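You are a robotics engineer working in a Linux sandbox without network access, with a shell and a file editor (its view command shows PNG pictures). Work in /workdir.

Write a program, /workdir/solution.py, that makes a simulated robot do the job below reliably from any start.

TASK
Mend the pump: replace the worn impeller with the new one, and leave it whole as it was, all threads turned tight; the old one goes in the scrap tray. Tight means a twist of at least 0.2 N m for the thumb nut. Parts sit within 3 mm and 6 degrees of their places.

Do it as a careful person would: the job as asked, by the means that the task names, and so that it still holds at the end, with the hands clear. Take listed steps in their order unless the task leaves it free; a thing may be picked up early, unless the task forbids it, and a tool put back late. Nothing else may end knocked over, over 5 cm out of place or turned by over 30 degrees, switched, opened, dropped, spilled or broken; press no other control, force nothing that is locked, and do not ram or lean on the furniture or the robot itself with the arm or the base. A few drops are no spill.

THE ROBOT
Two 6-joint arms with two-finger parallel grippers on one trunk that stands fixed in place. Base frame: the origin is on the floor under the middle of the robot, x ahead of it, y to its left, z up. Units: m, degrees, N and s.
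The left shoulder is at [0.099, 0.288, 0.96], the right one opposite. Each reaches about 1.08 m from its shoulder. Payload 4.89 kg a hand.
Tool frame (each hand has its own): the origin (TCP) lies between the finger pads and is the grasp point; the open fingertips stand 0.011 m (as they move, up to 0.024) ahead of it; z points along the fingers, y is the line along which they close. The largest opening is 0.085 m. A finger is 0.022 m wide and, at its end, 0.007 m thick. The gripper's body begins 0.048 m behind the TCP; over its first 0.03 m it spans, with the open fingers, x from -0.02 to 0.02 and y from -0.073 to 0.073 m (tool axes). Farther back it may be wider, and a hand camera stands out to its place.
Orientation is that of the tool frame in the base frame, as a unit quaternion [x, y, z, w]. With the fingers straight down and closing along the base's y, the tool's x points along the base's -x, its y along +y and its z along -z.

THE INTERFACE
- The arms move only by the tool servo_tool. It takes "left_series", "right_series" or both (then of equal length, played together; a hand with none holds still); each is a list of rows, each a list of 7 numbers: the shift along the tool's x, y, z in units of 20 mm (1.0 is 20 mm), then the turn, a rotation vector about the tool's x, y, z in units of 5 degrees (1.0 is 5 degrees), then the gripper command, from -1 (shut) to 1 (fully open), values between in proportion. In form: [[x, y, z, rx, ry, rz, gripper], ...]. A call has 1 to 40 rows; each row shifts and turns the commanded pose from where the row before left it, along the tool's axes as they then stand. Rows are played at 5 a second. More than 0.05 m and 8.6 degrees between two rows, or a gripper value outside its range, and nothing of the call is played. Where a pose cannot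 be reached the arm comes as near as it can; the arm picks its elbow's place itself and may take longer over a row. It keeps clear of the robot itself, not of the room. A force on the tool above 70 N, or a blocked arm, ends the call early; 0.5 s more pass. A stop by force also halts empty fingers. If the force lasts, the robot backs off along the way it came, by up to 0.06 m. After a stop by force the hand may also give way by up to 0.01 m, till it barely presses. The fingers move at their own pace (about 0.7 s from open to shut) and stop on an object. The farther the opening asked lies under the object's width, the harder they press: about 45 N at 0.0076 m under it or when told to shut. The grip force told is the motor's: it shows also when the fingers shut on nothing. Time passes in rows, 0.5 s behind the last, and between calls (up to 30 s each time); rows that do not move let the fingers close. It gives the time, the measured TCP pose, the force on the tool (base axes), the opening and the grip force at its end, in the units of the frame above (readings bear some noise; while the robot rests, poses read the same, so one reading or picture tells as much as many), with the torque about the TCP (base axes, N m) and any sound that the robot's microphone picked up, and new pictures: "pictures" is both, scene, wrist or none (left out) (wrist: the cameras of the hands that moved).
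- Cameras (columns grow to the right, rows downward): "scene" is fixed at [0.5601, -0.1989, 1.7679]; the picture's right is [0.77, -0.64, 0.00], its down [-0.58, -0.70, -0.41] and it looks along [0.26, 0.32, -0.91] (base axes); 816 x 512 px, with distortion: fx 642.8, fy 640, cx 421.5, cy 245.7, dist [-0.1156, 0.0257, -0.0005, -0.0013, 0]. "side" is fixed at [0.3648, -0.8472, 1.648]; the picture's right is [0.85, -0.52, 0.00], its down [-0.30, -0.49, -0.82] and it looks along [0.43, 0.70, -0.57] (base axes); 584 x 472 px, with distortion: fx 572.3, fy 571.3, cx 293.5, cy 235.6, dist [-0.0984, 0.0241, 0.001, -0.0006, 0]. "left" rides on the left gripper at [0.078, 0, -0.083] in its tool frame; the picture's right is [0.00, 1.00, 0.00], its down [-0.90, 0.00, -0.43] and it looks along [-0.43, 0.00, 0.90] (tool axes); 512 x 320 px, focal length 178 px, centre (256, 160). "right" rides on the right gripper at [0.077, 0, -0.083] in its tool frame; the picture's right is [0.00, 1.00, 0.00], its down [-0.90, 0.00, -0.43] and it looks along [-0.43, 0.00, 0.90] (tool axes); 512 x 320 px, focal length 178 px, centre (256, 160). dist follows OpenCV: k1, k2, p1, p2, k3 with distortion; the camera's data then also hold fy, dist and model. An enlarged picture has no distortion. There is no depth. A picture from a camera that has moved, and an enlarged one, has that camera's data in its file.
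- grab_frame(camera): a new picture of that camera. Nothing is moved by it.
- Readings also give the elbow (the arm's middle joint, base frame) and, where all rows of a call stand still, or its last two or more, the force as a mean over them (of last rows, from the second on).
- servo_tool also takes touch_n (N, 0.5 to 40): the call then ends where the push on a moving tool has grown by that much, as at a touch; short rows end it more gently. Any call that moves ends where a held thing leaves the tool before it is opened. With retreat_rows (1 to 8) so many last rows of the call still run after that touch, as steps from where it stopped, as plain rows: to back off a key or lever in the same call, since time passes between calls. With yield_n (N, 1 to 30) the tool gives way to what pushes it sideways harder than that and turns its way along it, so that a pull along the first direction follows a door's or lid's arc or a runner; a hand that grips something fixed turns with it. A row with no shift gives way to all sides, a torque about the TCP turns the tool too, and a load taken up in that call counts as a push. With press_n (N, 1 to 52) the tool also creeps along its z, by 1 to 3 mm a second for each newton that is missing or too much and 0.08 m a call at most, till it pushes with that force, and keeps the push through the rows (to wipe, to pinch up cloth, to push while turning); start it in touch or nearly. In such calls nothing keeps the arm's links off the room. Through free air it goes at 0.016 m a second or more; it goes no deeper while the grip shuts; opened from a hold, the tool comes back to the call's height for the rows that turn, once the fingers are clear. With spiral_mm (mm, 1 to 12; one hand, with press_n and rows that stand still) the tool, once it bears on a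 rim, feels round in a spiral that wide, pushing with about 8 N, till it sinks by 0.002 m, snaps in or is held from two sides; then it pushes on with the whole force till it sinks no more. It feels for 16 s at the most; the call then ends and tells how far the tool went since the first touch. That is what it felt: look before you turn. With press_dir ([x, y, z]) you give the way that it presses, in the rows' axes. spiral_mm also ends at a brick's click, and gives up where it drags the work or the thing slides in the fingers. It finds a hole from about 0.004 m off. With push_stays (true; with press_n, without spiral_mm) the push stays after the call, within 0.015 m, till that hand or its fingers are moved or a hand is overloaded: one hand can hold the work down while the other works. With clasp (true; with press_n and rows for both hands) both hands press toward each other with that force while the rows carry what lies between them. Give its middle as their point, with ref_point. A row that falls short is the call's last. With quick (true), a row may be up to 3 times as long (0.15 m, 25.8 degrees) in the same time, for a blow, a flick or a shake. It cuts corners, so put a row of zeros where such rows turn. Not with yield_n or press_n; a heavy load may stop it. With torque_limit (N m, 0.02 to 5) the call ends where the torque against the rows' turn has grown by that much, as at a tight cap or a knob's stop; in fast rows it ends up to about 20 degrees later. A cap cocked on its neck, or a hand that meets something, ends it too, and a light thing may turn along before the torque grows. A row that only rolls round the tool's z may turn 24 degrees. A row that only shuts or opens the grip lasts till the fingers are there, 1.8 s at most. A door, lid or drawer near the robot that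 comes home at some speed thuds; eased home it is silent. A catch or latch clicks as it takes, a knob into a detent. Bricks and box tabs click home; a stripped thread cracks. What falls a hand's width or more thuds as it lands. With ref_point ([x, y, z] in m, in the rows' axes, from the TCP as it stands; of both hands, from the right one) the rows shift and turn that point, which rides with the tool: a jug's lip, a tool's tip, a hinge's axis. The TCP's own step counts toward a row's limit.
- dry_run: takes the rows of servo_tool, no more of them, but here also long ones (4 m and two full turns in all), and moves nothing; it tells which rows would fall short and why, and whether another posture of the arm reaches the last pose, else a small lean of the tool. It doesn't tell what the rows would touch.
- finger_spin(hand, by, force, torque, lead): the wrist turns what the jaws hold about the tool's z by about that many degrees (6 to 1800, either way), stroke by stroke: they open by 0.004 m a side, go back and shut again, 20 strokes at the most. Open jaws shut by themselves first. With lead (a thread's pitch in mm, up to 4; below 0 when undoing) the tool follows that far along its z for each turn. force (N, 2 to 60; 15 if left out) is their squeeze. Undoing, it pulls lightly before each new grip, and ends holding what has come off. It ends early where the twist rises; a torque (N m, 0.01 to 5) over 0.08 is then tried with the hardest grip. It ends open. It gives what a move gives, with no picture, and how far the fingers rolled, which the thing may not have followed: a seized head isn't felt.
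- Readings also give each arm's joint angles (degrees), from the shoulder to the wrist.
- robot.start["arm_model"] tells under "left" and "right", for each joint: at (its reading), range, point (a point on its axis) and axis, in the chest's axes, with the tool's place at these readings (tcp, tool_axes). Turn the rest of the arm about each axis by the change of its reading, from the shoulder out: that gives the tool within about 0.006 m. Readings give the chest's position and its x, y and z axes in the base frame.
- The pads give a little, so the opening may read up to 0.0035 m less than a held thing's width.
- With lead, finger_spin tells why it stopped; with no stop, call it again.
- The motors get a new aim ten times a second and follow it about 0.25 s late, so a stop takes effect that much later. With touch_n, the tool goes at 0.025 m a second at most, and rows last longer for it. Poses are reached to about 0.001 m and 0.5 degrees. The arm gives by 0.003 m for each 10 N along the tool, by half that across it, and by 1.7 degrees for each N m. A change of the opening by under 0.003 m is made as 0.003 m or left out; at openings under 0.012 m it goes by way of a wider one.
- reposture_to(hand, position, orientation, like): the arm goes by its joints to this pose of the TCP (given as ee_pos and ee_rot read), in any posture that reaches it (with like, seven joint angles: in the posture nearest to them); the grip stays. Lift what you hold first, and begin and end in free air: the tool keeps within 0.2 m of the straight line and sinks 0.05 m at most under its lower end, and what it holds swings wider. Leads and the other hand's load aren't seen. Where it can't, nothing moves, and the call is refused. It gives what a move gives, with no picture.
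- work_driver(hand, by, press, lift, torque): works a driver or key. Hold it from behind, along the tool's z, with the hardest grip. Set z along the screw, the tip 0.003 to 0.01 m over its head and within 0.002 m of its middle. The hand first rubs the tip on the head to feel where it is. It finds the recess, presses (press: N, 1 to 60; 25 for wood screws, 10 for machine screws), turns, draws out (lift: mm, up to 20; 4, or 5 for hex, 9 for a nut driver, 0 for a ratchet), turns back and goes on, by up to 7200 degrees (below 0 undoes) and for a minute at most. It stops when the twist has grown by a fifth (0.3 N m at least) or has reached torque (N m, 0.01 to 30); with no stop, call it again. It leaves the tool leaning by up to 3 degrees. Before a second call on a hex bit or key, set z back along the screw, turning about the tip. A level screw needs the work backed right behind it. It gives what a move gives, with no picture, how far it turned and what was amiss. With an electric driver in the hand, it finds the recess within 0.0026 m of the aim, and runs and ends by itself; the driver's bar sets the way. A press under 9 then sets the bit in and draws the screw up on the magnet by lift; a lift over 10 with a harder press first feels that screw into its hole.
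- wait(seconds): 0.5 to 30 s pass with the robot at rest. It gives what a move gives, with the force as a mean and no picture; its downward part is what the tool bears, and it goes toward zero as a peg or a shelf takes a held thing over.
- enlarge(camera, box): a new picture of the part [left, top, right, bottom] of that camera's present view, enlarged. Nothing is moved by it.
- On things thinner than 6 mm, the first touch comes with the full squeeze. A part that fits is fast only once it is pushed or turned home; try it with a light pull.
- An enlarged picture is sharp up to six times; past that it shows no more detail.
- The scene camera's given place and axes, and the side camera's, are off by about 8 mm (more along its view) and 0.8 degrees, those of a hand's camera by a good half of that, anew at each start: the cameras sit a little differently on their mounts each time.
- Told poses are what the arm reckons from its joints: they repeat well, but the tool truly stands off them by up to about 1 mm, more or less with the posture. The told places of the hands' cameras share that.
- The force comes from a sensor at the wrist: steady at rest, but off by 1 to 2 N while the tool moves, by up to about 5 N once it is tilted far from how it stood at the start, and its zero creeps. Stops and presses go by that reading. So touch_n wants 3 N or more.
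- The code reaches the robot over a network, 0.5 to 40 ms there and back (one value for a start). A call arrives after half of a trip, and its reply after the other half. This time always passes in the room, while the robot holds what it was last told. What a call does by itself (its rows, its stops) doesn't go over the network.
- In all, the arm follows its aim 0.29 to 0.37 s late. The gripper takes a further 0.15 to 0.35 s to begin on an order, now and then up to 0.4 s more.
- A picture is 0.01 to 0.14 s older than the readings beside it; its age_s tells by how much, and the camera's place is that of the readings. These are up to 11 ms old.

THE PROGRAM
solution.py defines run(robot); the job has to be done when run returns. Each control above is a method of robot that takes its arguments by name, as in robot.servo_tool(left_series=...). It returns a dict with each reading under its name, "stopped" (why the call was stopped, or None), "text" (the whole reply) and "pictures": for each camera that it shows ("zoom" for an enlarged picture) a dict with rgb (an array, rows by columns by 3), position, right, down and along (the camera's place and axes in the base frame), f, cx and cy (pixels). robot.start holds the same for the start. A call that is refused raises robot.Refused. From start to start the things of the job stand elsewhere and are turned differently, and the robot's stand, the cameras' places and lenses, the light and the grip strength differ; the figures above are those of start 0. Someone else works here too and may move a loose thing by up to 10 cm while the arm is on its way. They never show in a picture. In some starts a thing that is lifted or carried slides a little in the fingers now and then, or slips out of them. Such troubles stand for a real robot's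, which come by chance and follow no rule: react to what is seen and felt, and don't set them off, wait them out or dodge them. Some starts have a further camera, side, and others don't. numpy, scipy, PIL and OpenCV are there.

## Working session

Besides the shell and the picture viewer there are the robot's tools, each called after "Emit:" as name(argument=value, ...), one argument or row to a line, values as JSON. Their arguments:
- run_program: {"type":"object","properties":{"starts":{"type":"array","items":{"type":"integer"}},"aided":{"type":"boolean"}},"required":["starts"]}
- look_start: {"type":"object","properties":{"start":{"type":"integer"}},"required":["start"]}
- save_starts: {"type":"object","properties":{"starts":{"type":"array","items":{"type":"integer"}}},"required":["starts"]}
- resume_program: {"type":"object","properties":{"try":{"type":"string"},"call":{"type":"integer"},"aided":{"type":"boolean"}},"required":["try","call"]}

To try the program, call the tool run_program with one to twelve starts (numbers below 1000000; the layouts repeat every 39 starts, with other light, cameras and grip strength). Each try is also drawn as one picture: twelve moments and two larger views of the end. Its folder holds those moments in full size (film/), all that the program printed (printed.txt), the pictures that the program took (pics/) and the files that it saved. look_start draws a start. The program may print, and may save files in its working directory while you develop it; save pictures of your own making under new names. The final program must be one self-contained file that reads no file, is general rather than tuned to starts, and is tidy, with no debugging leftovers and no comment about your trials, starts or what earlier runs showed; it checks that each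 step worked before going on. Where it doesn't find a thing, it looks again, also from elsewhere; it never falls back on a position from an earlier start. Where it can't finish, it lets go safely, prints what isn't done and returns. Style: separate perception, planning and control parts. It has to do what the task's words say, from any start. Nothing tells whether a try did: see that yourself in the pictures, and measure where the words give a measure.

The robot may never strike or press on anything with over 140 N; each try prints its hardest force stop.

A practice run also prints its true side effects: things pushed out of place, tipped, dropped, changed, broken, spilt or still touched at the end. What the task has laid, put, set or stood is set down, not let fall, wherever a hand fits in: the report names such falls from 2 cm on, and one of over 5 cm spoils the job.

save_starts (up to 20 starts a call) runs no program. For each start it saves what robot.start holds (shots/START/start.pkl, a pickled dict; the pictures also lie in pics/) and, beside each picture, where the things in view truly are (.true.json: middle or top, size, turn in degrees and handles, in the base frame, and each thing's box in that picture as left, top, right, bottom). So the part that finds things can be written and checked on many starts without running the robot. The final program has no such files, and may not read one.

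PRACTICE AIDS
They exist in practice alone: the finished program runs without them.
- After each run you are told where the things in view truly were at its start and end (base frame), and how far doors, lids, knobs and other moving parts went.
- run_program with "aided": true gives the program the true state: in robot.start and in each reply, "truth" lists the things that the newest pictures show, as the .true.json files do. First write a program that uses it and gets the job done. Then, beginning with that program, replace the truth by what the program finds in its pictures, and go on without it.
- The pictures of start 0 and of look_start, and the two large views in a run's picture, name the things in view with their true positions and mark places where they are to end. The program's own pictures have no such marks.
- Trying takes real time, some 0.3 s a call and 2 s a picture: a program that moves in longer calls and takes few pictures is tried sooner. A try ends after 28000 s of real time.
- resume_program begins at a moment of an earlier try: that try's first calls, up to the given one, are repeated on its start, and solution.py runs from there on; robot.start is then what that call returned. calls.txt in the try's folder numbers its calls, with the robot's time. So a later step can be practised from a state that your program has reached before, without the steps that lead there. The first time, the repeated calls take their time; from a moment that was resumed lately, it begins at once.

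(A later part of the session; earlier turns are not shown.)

Emit:
run_program(
  starts=[0,1],
  aided=true,
)

```text
start 0: the program ran to its end; ended at 1337 s after 910 calls; force stops 0; side effects: none; picture: runs/010_start0/film.png
truly, at the start (base frame, m): new impeller middle [0.679, 0.171, 0.739], turned 104.0 degrees; pump cover middle [0.829, 0.16, 0.821], turned -90.0 degrees; thumb nut middle [0.835, 0.22, 0.809], turned -90.0 degrees; thumb nut middle [0.835, 0.1, 0.809], turned -90.0 degrees; scrap tray top [0.873, -0.06, 0.729], turned -121.0 degrees
truly, at the end (base frame, m): inlet plate middle [0.835, 0.159, 0.799], turned -90.0 degrees; pump cover middle [0.829, 0.16, 0.821], turned -91.0 degrees; thumb nut middle [0.835, 0.22, 0.809], turned 150.0 degrees; thumb nut middle [0.835, 0.1, 0.81], turned 44.0 degrees; worn impeller middle [0.872, -0.06, 0.743], turned -75.0 degrees; scrap tray top [0.873, -0.06, 0.729], turned -121.0 degrees
829.8] yaw76.9 lean0.2 j7 90 gap26.2 F[-3.5 -0.2  2.3] Tz-0.030 tighten>regrip_nut>shut_on
  #896 t1319 l 38r {'torque_limit': 0.3} p[835.2  99.5 829.8] yaw73.5 lean0.2 j7 87 gap25.9 F[-0.2 -0.5  0.6] Tz-0.210 tighten>tighten STOP stopped in row 3 (left hand): the torque grew by the amount asked; the commanded pose is now the measured one
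  #897 t1320 l 1r  p[835.2  99.5 829.8] yaw74.2 lean0.2 j7 87 gap35.2 F[ 0.1 -0.6  0.5] Tz0.040 tighten>regrip_nut>set_fingers
  #898 t1321 l 1r  p[835.2  99.5 829.8] yaw76.7 lean0.2 j7 90 gap35.2 F[ 0.6 -0.4  0.5] Tz0.030 tighten>regrip_nut
  #899 t1323 l 1r  p[835.2  99.4 829.9] yaw76.7 lean0.2 j7 90 gap26.2 F[ 1.7 -0.1  0.4] Tz0.070 tighten>regrip_nut>shut_on>set_fingers
  #900 t1324 l 1r  p[835.2  99.4 829.9] yaw76.7 lean0.2 j7 90 gap26.2 F[ 1.3 -0.2  0.7] Tz0.040 tighten>regrip_nut>shut_on
  #901 t1325 l 38r {'torque_limit': 0.3} p[835.2  99.5 829.8] yaw73.0 lean0.2 j7 86 gap25.9 F[ 0.4 -0.5  1.1] Tz-0.230 tighten>tighten STOP stopped in row 3 (left hand): the torque grew by the amount asked; the commanded pose is now the measured one
  #902 t1326 l 1r  p[835.2  99.5 829.9] yaw73.7 lean0.2 j7 87 gap35.2 F[ 0.4 -0.5  1.2] Tz0.020 tighten>regrip_nut>set_fingers
  #903 t1327 l 1r  p[835.2  99.4 829.9] yaw76.8 lean0.2 j7 90 gap35.2 F[ 0.3 -0.2  0.7] Tz0.030 tighten>regrip_nut
  #904 t1328 l 1r  p[835.2  99.4 830. ] yaw76.8 lean0.2 j7 90 gap26.2 F[-2.1  0.1  2.6] Tz0.030 tighten>regrip_nut>shut_on>set_fingers
  #905 t1329 l 1r  p[835.2  99.4 830. ] yaw76.8 lean0.2 j7 90 gap26.2 F[-1.7 -0.2  1.8] Tz-0.020 tighten>regrip_nut>shut_on
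  #906 t1330 l 38r {'torque_limit': 0.3} p[835.1  99.5 830. ] yaw73.2 lean0.0 j7 86 gap25.9 F[ 1.5 -0.2  0.7] Tz-0.180 tighten>tighten STOP stopped in row 3 (left hand): the torque grew by the amount asked; the commanded pose is now the measured one
Setback: the second nut does not get tight.
Giving up, as there were too many setbacks. Not done: tighten the second nut; tighten the first nut.
  #907 t1331 l 1r  p[835.1  99.5 830. ] yaw73.7 lean0.1 j7 87 gap35.2 F[ 0.3 -0.5  0.6] Tz0.030 leave>recover>set_fingers
  #908 t1332 l 3r  p[834.9  99.6 860.1] yaw73.7 lean0.1 j7 87 gap35.2 F[-0.2 -0.9  0.4] Tz0.010 leave>recover>back_off>move
  #909 t1334 l 2r  p[834.9  99.7 886.9] yaw73.7 lean0.1 j7 87 gap35.2 F[0.2 0.  0.5] Tz0.020 leave>rest>travel>move
  #910 t1338 l 16r  p[ 480.3  520.1 1039.6] yaw31.4 lean0.3 j7 -0 gap35.2 F[0.4 0.  0.6] Tz0.030 leave>rest>travel>move
sim 1337.5 real 2220 calls 910

start 1: the program ran to its end; ended at 1180 s after 760 calls; force stops 0; side effects: none; picture: runs/010_start1/film.png
truly, at the start (base frame, m): new impeller middle [0.673, -0.09, 0.739], turned -26.0 degrees; pump cover middle [0.829, 0.06, 0.821], turned -90.0 degrees; thumb nut middle [0.835, 0.12, 0.809], turned -90.0 degrees; thumb nut middle [0.835, 0.0, 0.809], turned -90.0 degrees; scrap tray top [0.855, -0.158, 0.729], turned 157.0 degrees; scrap tray middle [0.855, -0.158, 0.737], turned 157.0 degrees
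truly, at the end (base frame, m): new impeller middle [0.835, 0.06, 0.791], turned 0.0 degrees; inlet plate middle [0.835, 0.059, 0.799], turned -90.0 degrees; pump cover middle [0.829, 0.06, 0.821], turned -91.0 degrees; thumb nut middle [0.835, 0.12, 0.809], turned 123.0 degrees; thumb nut middle [0.835, 0.0, 0.81], turned 31.0 degrees; worn impeller middle [0.855, -0.158, 0.743], turned -165.0 degrees; scrap tray top [0.855, -0.158, 0.729], turned 157.0 degrees
.3} p[835.6   0.6 830.5] yaw61.0 lean0.1 j7 81 gap26.1 F[0.4 0.3 0.6] Tz-0.250 tighten>tighten STOP stopped in row 3 (left hand): the torque grew by the amount asked; the commanded pose is now the measured one
  #746 t1160 l 1r  p[835.6   0.6 830.5] yaw61.7 lean0.1 j7 81 gap35.3 F[0.5 0.  0.9] Tz0.000 tighten>regrip_nut>set_fingers
  #747 t1161 l 1r  p[835.6   0.6 830.5] yaw70.4 lean0.1 j7 90 gap35.3 F[ 0.4 -0.4  0.6] Tz-0.010 tighten>regrip_nut
  #748 t1162 l 1r  p[835.6   0.6 830.7] yaw70.5 lean0.1 j7 90 gap26.7 F[-0.9 -0.5  1.8] Tz-0.030 tighten>regrip_nut>shut_on>set_fingers
  #749 t1163 l 1r  p[835.6   0.6 830.7] yaw70.4 lean0.2 j7 90 gap26.7 F[-0.9  0.2  1.3] Tz-0.040 tighten>regrip_nut>shut_on
  #750 t1165 l 38r {'torque_limit': 0.3} p[835.6   0.7 830.7] yaw60.9 lean0.1 j7 81 gap26.1 F[0.3 0.2 0.5] Tz-0.260 tighten>tighten STOP stopped in row 3 (left hand): the torque grew by the amount asked; the commanded pose is now the measured one
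  #751 t1166 l 1r  p[835.6   0.7 830.7] yaw61.7 lean0.1 j7 81 gap35.3 F[ 0.3 -0.4  0.5] Tz-0.020 tighten>regrip_nut>set_fingers
  #752 t1167 l 1r  p[835.6   0.7 830.6] yaw70.5 lean0.1 j7 90 gap35.3 F[ 0.3 -0.6  0.5] Tz-0.020 tighten>regrip_nut
  #753 t1168 l 2r  p[835.6   0.7 830.5] yaw70.5 lean0.1 j7 90 gap35.3 F[ 0.6 -0.8  0.7] Tz-0.020 tighten>regrip_nut>settle>move
  #754 t1170 l 1r  p[835.6   0.5 829.6] yaw70.5 lean0.1 j7 90 gap26.7 F[-0.2  0.   0.7] Tz-0.040 tighten>regrip_nut>shut_on>set_fingers
  #755 t1170 l 1r  p[835.7   0.5 829.6] yaw70.5 lean0.1 j7 90 gap26.7 F[-0.6  0.1  1. ] Tz-0.060 tighten>regrip_nut>shut_on
  #756 t1172 l 38r {'torque_limit': 0.3} p[835.7   0.6 829.6] yaw60.7 lean0.1 j7 80 gap26.1 F[ 0.9 -0.1  0.7] Tz-0.190 tighten>tighten STOP stopped in row 3 (left hand): the torque grew by the amount asked; the commanded pose is now the measured one
Setback: the second nut does not get tight.
Giving up, as there were too many setbacks. Not done: tighten the second nut; tighten the first nut.
  #757 t1173 l 1r  p[835.8   0.6 829.7] yaw61.2 lean0.1 j7 81 gap35.3 F[0.6 0.2 0.8] Tz-0.020 leave>recover>set_fingers
  #758 t1174 l 3r  p[835.8   0.8 859.9] yaw61.2 lean0.1 j7 81 gap35.3 F[ 0.2 -0.1  0.9] Tz-0.020 leave>recover>back_off>move
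  #759 t1176 l 2r  p[835.5   0.8 886.6] yaw61.2 lean0.1 j7 81 gap35.3 F[0.  0.1 0.5] Tz-0.020 leave>rest>travel>move
  #760 t1180 l 18r  p[ 479.   519.3 1040.4] yaw31.8 lean0.3 j7 0 gap35.3 F[ 0.4 -0.3  0.3] Tz-0.020 leave>rest>travel>move
sim 1180.0 real 2007 calls 760
```

```bash
cd /workdir; grep -v "^  #" runs/010_start0/printed.txt | cut -c1-200 | head -150
```

```text
      truth new impeller [0.679, 0.171, 0.739] yaw 104.0 tilt 0 foot [0.725, 0.753]
      truth pump cover [0.829, 0.16, 0.821] yaw -90.0 tilt 0 foot [0.796, 0.846]
      truth thumb nut [0.835, 0.22, 0.809] yaw -90.0 tilt 0 foot [0.801, 0.818]
      truth thumb nut [0.835, 0.1, 0.809] yaw -90.0 tilt 0 foot [0.801, 0.818]
    find WHOLE_PUMP guess [850.   0. 730.   0.   0.   0.] -> [848.6 162.5 714.7  -0.   -0.   -0.4] share 0.79 (1.5s)
      truth scrap tray [0.873, -0.06, 0.737] yaw -121.0 tilt 0 foot [0.725, 0.75]
      truth leaflet [1.134, -0.038, 0.858] yaw -87.0 tilt 0 foot [0.725, 0.99]
    find WHOLE_PUMP guess [848.6 162.5 714.7  -0.   -0.   -0.4] -> [825.5 155.9 719.2  -0.2   0.4   0.2] share 0.81 (1.7s)
    find WHOLE_PUMP guess [825.5 155.9 724.8   0.    0.    0.2] -> [839.6 167.4 719.    0.2  -0.5   0.1] share 0.79 (0.2s)
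    find WHOLE_PUMP guess [825.5 155.9 724.8   0.    0.    0.2] -> [828.6 167.7 719.    0.4   0.1   0.1] share 0.85 (0.2s)
    find WHOLE_PUMP guess [825.5 155.9 724.8   0.    0.    0.2] -> [825.5 156.  718.9  -0.1   0.4   0.1] share 0.81 (0.2s)
    find WHOLE_PUMP guess [825.5 155.9 724.8   0.    0.    0.2] -> [836.  150.4 719.2  -0.6  -0.    0.1] share 0.83 (0.2s)
    find WHOLE_PUMP guess [825.5 155.9 724.8   0.    0.    0.2] -> [843.6 158.6 719.1  -0.2  -0.4   0.2] share 0.79 (0.2s)
    calibrate [835.4 159.6 724.8  -0.   -0.    0. ] mount [ 4.55  7.51 -2.16 -0.48  0.11  0.14] share 0.82
      truth inlet plate [0.835, 0.16, 0.799] yaw -90.0 tilt 0 foot [0.787, 0.812]
    find WHOLE_PUMP guess [835.4 159.6 724.8  -0.   -0.    0. ] -> [831.9 159.2 723.6  -0.1   0.1  -0.1] share 0.86 (0.2s)
    calibrate [835.4 159.6 724.8  -0.   -0.    0. ] mount [-2.16  2.11  0.14 -0.18  0.01 -0.12] share 0.86
    find WHOLE_PUMP guess [835.4 159.6 724.8  -0.   -0.    0. ] -> [848.6 162.6 714.4  -0.   -0.   -0.4] share 0.79 (0.2s)
    find WHOLE_PUMP guess [835.4 159.6 724.8  -0.   -0.    0. ] -> [832.3 171.3 731.3   0.   -0.   -0.1] share 0.56 (0.2s)
    find NEW_IMPELLER guess [835.4 159.6 724.8   0.    0.    0. ] -> [678.4 170.4 724.8   0.   -0.   14. ] share 0.77 (4.3s)
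    find TRAY guess [835.4 159.6 724.8   0.    0.    0. ] -> [873.  -62.2 725.8  -0.   -0.   59.5] share 0.88 (1.4s)
Done: find the pump, the new impeller and the tray.
    find NUT guess [835.4 219.6 800.8   0.    0.    0. ] -> [835.5 219.6 800.8  -0.   -0.    0. ] share 0.79 (0.1s)
      truth pump cover [0.828, 0.16, 0.821] yaw -90.0 tilt 0 foot [0.796, 0.847]
      truth thumb nut [0.696, 0.28, 0.764] yaw -63.0 tilt 0 foot [0.755, 0.772]
    held NUT at [-0.   0.  29.3] change [-0.   0.1  0.1  0.   0.8 -0. ] share 0.89 (2.0s)
Done: take off the first nut.
      truth thumb nut [0.696, 0.28, 0.733] yaw -63.0 tilt 0 foot [0.725, 0.742]
    find NUT guess [835.5  99.6 800.8   0.    0.    0. ] -> [835.4  99.7 800.8  -0.   -0.    0. ] share 0.79 (0.0s)
      truth pump cover [0.828, 0.159, 0.821] yaw -90.0 tilt 0 foot [0.796, 0.846]
      truth thumb nut [0.695, 0.36, 0.763] yaw -52.0 tilt 0 foot [0.755, 0.772]
    held NUT at [ 0.   0.  29.3] change [-0.   0.1 -0.1  0.   0.4 -0. ] share 0.97 (2.1s)
Done: take off the second nut.
      truth thumb nut [0.695, 0.36, 0.733] yaw -52.0 tilt 0 foot [0.725, 0.742]
    find COVER guess [835.4 159.6 795.8   0.    0.    0. ] -> [835.2 158.8 795.9  -0.    0.    0.2] share 0.66 (1.3s)
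      truth pump cover [0.819, 0.38, 0.779] yaw -90.0 tilt 0 foot [0.754, 0.804]
      truth hose clamps box [1.205, 0.45, 0.75] yaw -78.0 tilt 0 foot [0.725, 0.775]
    held COVER at [-0.3  0.  49.8] change [ 0.2 -0.1 -0.4  0.   0.1  0. ] share 0.77 (3.2s)
Done: take off the cover.
      truth pump cover [0.819, 0.38, 0.75] yaw -90.0 tilt 0 foot [0.725, 0.775]
      truth worn impeller [0.835, 0.16, 0.791] yaw -90.0 tilt 0 foot [0.777, 0.805]
    find PLATE guess [835.4 159.6 786.8   0.    0.    0. ] -> [835.7 159.5 786.9  -0.   -0.    0. ] share 0.77 (0.1s)
      truth inlet plate [0.725, 0.46, 0.766] yaw -60.0 tilt 0 foot [0.754, 0.779]
    held PLATE at [ 0.   0.  35.3] change [ 0.8 -0.  -1.2 -0.   0.5  0. ] share 0.79 (3.1s)
Done: take off the inlet plate.
    find WORN_IMPELLER guess [835.4 159.6 776.6   0.    0.    0. ] -> [835.6 159.9 776.6  -0.   -0.    0. ] share 0.84 (0.2s)
    find WORN_IMPELLER guess [835.6 159.9 776.6   0.    0.    0. ] -> [835.3 159.4 776.6  -0.   -0.    0. ] share 0.87 (0.2s)
      truth worn impeller [0.716, 0.0, 0.77] yaw -105.0 tilt 1 foot [0.756, 0.784]
    held WORN_IMPELLER at [ 0.3  0.  41.8] change [ 0.  -0.  -0.4  0.  -0.2 -0.2] share 0.79 (2.6s)
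      truth worn impeller [0.715, 0.0, 0.739] yaw -105.0 tilt 0 foot [0.725, 0.753]
    find WORN_IMPELLER guess [715.3  -0.2 724.8   0.    0.  -15.1] -> [716.1  -0.5 724.8   0.   -0.  -14.8] share 0.91 (0.2s)
      truth worn impeller [0.872, -0.062, 0.822] yaw -75.0 tilt 0 foot [0.808, 0.837]
    find TRAY guess [873.  -62.2 724.8   0.    0.   59.5] -> None share 0.00 (0.3s)
    find TRAY guess [873.  -62.2 724.8   0.    0.   59.5] -> None share 0.00 (0.4s)
The scrap tray is not where it was.
      truth worn impeller [0.872, -0.062, 0.823] yaw -75.0 tilt 0 foot [0.808, 0.837]
    find TRAY guess [873.  -62.2 724.8   0.    0.   59.5] -> None share 0.00 (0.5s)
Looking for the scrap tray.
      truth worn impeller [0.872, -0.062, 0.909] yaw -75.0 tilt 0 foot [0.895, 0.923]
    find TRAY guess [873.  -62.2 724.8   0.    0.   59.5] -> None share 0.00 (0.6s)
      truth worn impeller [0.827, 0.033, 0.908] yaw -157.0 tilt 0 foot [0.894, 0.922]
    find TRAY guess [873.  -62.2 724.8   0.    0.   59.5] -> None share 0.00 (0.6s)
      truth worn impeller [0.873, -0.183, 0.908] yaw 7.0 tilt 0 foot [0.894, 0.922]
    find TRAY guess [873.  -62.2 724.8   0.    0.   59.5] -> None share 0.00 (0.6s)
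      truth worn impeller [0.753, -0.063, 0.908] yaw 87.0 tilt 0 foot [0.894, 0.922]
    find TRAY guess [873.  -62.2 724.8   0.    0.   59.5] -> [874.1 -62.2 725.7   0.    0.   59.6] share 0.72 (0.6s)
      truth worn impeller [0.873, -0.061, 0.824] yaw -75.0 tilt 0 foot [0.81, 0.838]
    find TRAY guess [874.1 -62.2 725.7   0.    0.   59.6] -> None share 0.00 (0.3s)
    find TRAY guess [874.1 -62.2 725.7   0.    0.   59.6] -> None share 0.00 (0.3s)
The scrap tray is not where it was.
    find TRAY guess [874.1 -62.2 724.8   0.    0.   59.6] -> None share 0.00 (0.5s)
Looking for the scrap tray.
      truth worn impeller [0.872, -0.062, 0.908] yaw -75.0 tilt 0 foot [0.894, 0.923]
    find TRAY guess [874.1 -62.2 724.8   0.    0.   59.6] -> None share 0.00 (0.6s)
      truth worn impeller [0.828, 0.033, 0.908] yaw -157.0 tilt 0 foot [0.894, 0.923]
    find TRAY guess [874.1 -62.2 724.8   0.    0.   59.6] -> None share 0.00 (0.6s)
      truth worn impeller [0.873, -0.184, 0.908] yaw 7.0 tilt 0 foot [0.894, 0.922]
    find TRAY guess [874.1 -62.2 724.8   0.    0.   59.6] -> None share 0.00 (0.6s)
      truth worn impeller [0.755, -0.062, 0.908] yaw 88.0 tilt 1 foot [0.894, 0.922]
    find TRAY guess [874.1 -62.2 724.8   0.    0.   59.6] -> None share 0.00 (0.6s)
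      truth inlet plate [0.726, 0.46, 0.737] yaw -60.0 tilt 0 foot [0.725, 0.75]
      truth worn impeller [0.751, 0.139, 0.908] yaw -58.0 tilt 0 foot [0.893, 0.922]
    find TRAY guess [874.1 -62.2 724.8   0.    0.   59.6] -> None share 0.00 (0.5s)
      truth worn impeller [0.872, -0.362, 0.909] yaw -95.0 tilt 0 foot [0.895, 0.923]
      truth seal grease jar [1.205, -0.48, 0.75] yaw -90.0 tilt 0 foot [0.725, 0.775]
    find TRAY guess [874.1 -62.2 724.8   0.    0.   59.6] -> None share 0.00 (0.6s)
Setback: the scrap tray is not to be found.
      truth worn impeller [0.716, 0.0, 0.769] yaw -60.0 tilt 0 foot [0.755, 0.783]
    held WORN_IMPELLER at [ 0.7  0.  40.7] change [ 0.3 -0.1 -0.2 -0.  -0.2 -0.1] share 0.84 (2.7s)
      truth worn impeller [0.715, 0.0, 0.739] yaw -60.0 tilt 0 foot [0.725, 0.753]
    find WORN_IMPELLER guess [716.    0.4 724.8   0.    0.   30.3] -> [715.9   0.1 724.8  -0.   -0.   30.3] share 0.90 (0.2s)
Looking for the scrap tray.
      truth worn impeller [0.874, -0.062, 0.908] yaw -75.0 tilt 1 foot [0.893, 0.922]
    find TRAY guess [874.1 -62.2 724.8   0.    0.   59.6] -> None share 0.00 (0.6s)
      truth worn impeller [0.829, 0.032, 0.908] yaw -158.0 tilt 0 foot [0.894, 0.922]
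    find TRAY guess [874.1 -62.2 724.8   0.    0.   59.6] -> None share 0.00 (0.6s)
      truth worn impeller [0.874, -0.182, 0.908] yaw 7.0 tilt 1 foot [0.894, 0.922]
    find TRAY guess [874.1 -62.2 724.8   0.    0.   59.6] -> None share 0.00 (0.7s)
      truth worn impeller [0.753, -0.063, 0.908] yaw 88.0 tilt 0 foot [0.894, 0.922]
    find TRAY guess [874.1 -62.2 724.8   0.    0.   59.6] -> [871.7 -64.  724.6   0.    0.   58.6] share 0.66 (0.7s)
      truth worn impeller [0.872, -0.063, 0.823] yaw -75.0 tilt 0 foot [0.809, 0.837]
    find TRAY guess [871.7 -64.  724.6   0.    0.   58.6] -> [873.2 -60.1 724.7   0.   -0.   59.4] share 0.61 (0.3s)
      truth worn impeller [0.873, -0.06, 0.783] yaw -76.0 tilt 0 foot [0.769, 0.797]
    held WORN_IMPELLER at [-0.3  0.  41.4] change [-0.1  0.  -0.2 -0.1  1.   0.2] share 0.91 (2.7s)
      truth worn impeller [0.872, -0.06, 0.743] yaw -75.0 tilt 0 foot [0.729, 0.757]
    find WORN_IMPELLER guess [872.7 -60.4 728.7   0.    0.   15.2] -> [872.7 -60.4 728.2   0.   -0.   15.4] share 0.86 (0.2s)
Done: put the worn impeller in the scrap tray.
    find NEW_IMPELLER guess [678.4 170.4 724.8   0.    0.   14. ] -> [679.4 170.9 724.9   0.   -0.   14.2] share 0.86 (0.2s)
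      truth new impeller [0.836, 0.16, 0.823] yaw 90.0 tilt 0 foot [0.809, 0.837]
    held NEW_IMPELLER at [-0.1  0.  41.4] change [ 0.   0.1 -1.5  0.  -1.3  0.2] share 0.79 (2.8s)
      truth new impeller [0.835, 0.16, 0.791] yaw 90.0 tilt 0 foot [0.777, 0.805]
    seated NEW_IMPELLER [ 0.9 -0.1 -0.6 -0.3 -0.1 -0. ] share 0.88
Done: fit the new impeller.
    find PLATE guess [725.5 460.4 724.8   0.    0.   30.3] -> [726.3 460.2 724.9  -0.   -0.   30.3] share 0.63 (0.1s)
      truth inlet plate [0.834, 0.161, 0.822] yaw -90.0 tilt 0 foot [0.809, 0.834]
    held PLATE at [ 0.4  0.  35.8] change [ 0.7  0.  -1.1  0.   0.3 -0. ] share 0.74 (3.0s)
      truth inlet plate [0.835, 0.159, 0.799] yaw -90.0 tilt 0 foot [0.787, 0.812]
    seated PLATE [-0.5 -0.6  1.   0.1  0.3 -0. ] share 0.84
Done: fit the inlet plate.
    find COVER guess [825.2 380.  724.8   0.    0.    0. ] -> [ 825.5  379.4  724.9   -0.    -0.  -179.8] share 0.81 (1.4s)
    find COVER guess [ 825.5  379.4  724.9   -0.    -0.  -179.8] -> [825.6 379.7 725.    0.    0.    0.1] share 0.88 (1.4s)
    find COVER guess [825.6 379.7 725.    0.    0.    0.1] -> [825.4 379.8 725.1  -0.    0.    0.2] share 0.84 (1.4s)
      truth pump cover [0.829, 0.16, 0.853] yaw -90.0 tilt 0 foot [0.828, 0.878]
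    held COVER at [ 0.3  0.  50.9] change [ 0.4  0.1 -0.5 -0.   0.2 -0. ] share 0.73 (3.5s)
    seated COVER [ 0.1 -0.1  0.7 -0.   0.1  0.1] share 0.69
Done: fit the cover.
    find NUT guess [695.8 280.  724.8   0.    0.   -0.2] -> [696.2 279.6 724.8   0.    0.   -0.2] share 0.85 (0.0s)
Setback: the fingers did not get hold of the first nut.
      truth thumb nut [0.631, 0.219, 0.733] yaw -31.0 tilt 0 foot [0.725, 0.742]
    find NUT guess [696.2 279.6 724.8   0.    0.   -0.2] -> None share 0.00 (0.0s)
    find NUT guess [696.2 279.6 724.8   0.    0.   -0.2] -> None share 0.00 (0.0s)
The first nut is not where it was.
    find NUT guess [696.2 279.6 724.8   0.    0.   -0.2] -> [631.6 220.5 727.5  -0.    0.   -0.2] share 0.59 (0.2s)
    find NUT guess [631.6 220.5 727.5   0.    0.   -0.2] -> [631.3 219.  725.9   0.    0.   -0.2] share 0.91 (0.1s)
      truth thumb nut [0.836, 0.22, 0.835] yaw -31.0 tilt 0 foot [0.826, 0.843]
    held NUT at [-0.1  0.  29.9] change [-0.1  0.2  1.   0.   0.9 -0. ] share 0.96 (2.1s)
      truth pump cover [0.829, 0.161, 0.822] yaw -90.0 tilt 2 foot [0.795, 0.849]
      truth thumb nut [0.835, 0.22, 0.809] yaw 141.0 tilt 0 foot [0.8, 0.817]
    seated NUT [-0.6  0.5  0.3  1.4  0.6 -0. ] share 0.86
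Done: screw on the first nut.
    find NUT guess [695.4 359.9 724.8   0.    0.   -0.2] -> [695.8 359.5 724.8  -0.    0.   -0.2] share 0.86 (0.1s)
      truth thumb nut [0.835, 0.1, 0.836] yaw -52.0 tilt 0 foot [0.828, 0.845]
    held NUT at [-0.6  0.  28.9] change [ 0.2  0.1 -0.2  0.   0.7 -0. ] share 0.91 (2.1s)
      truth pump cover [0.829, 0.161, 0.821] yaw -91.0 tilt 1 foot [0.795, 0.847]
      truth thumb nut [0.835, 0.22, 0.809] yaw 148.0 tilt 0 foot [0.8, 0.818]
      truth thumb nut [0.835, 0.1, 0.81] yaw -157.0 tilt 0 foot [0.802, 0.819]
    seated NUT [-1.4 -0.2  2.5 -0.6  1.4  0. ] share 0.88
Setback: the second nut does not sit right.
    find NUT guess [834.   99.4 803.3   0.    0.    0.1] -> [834.8  99.7 802.9  -0.    0.    0.1] share 0.82 (0.1s)
      truth thumb nut [0.835, 0.22, 0.809] yaw 149.0 tilt 0 foot [0.8, 0.818]
```

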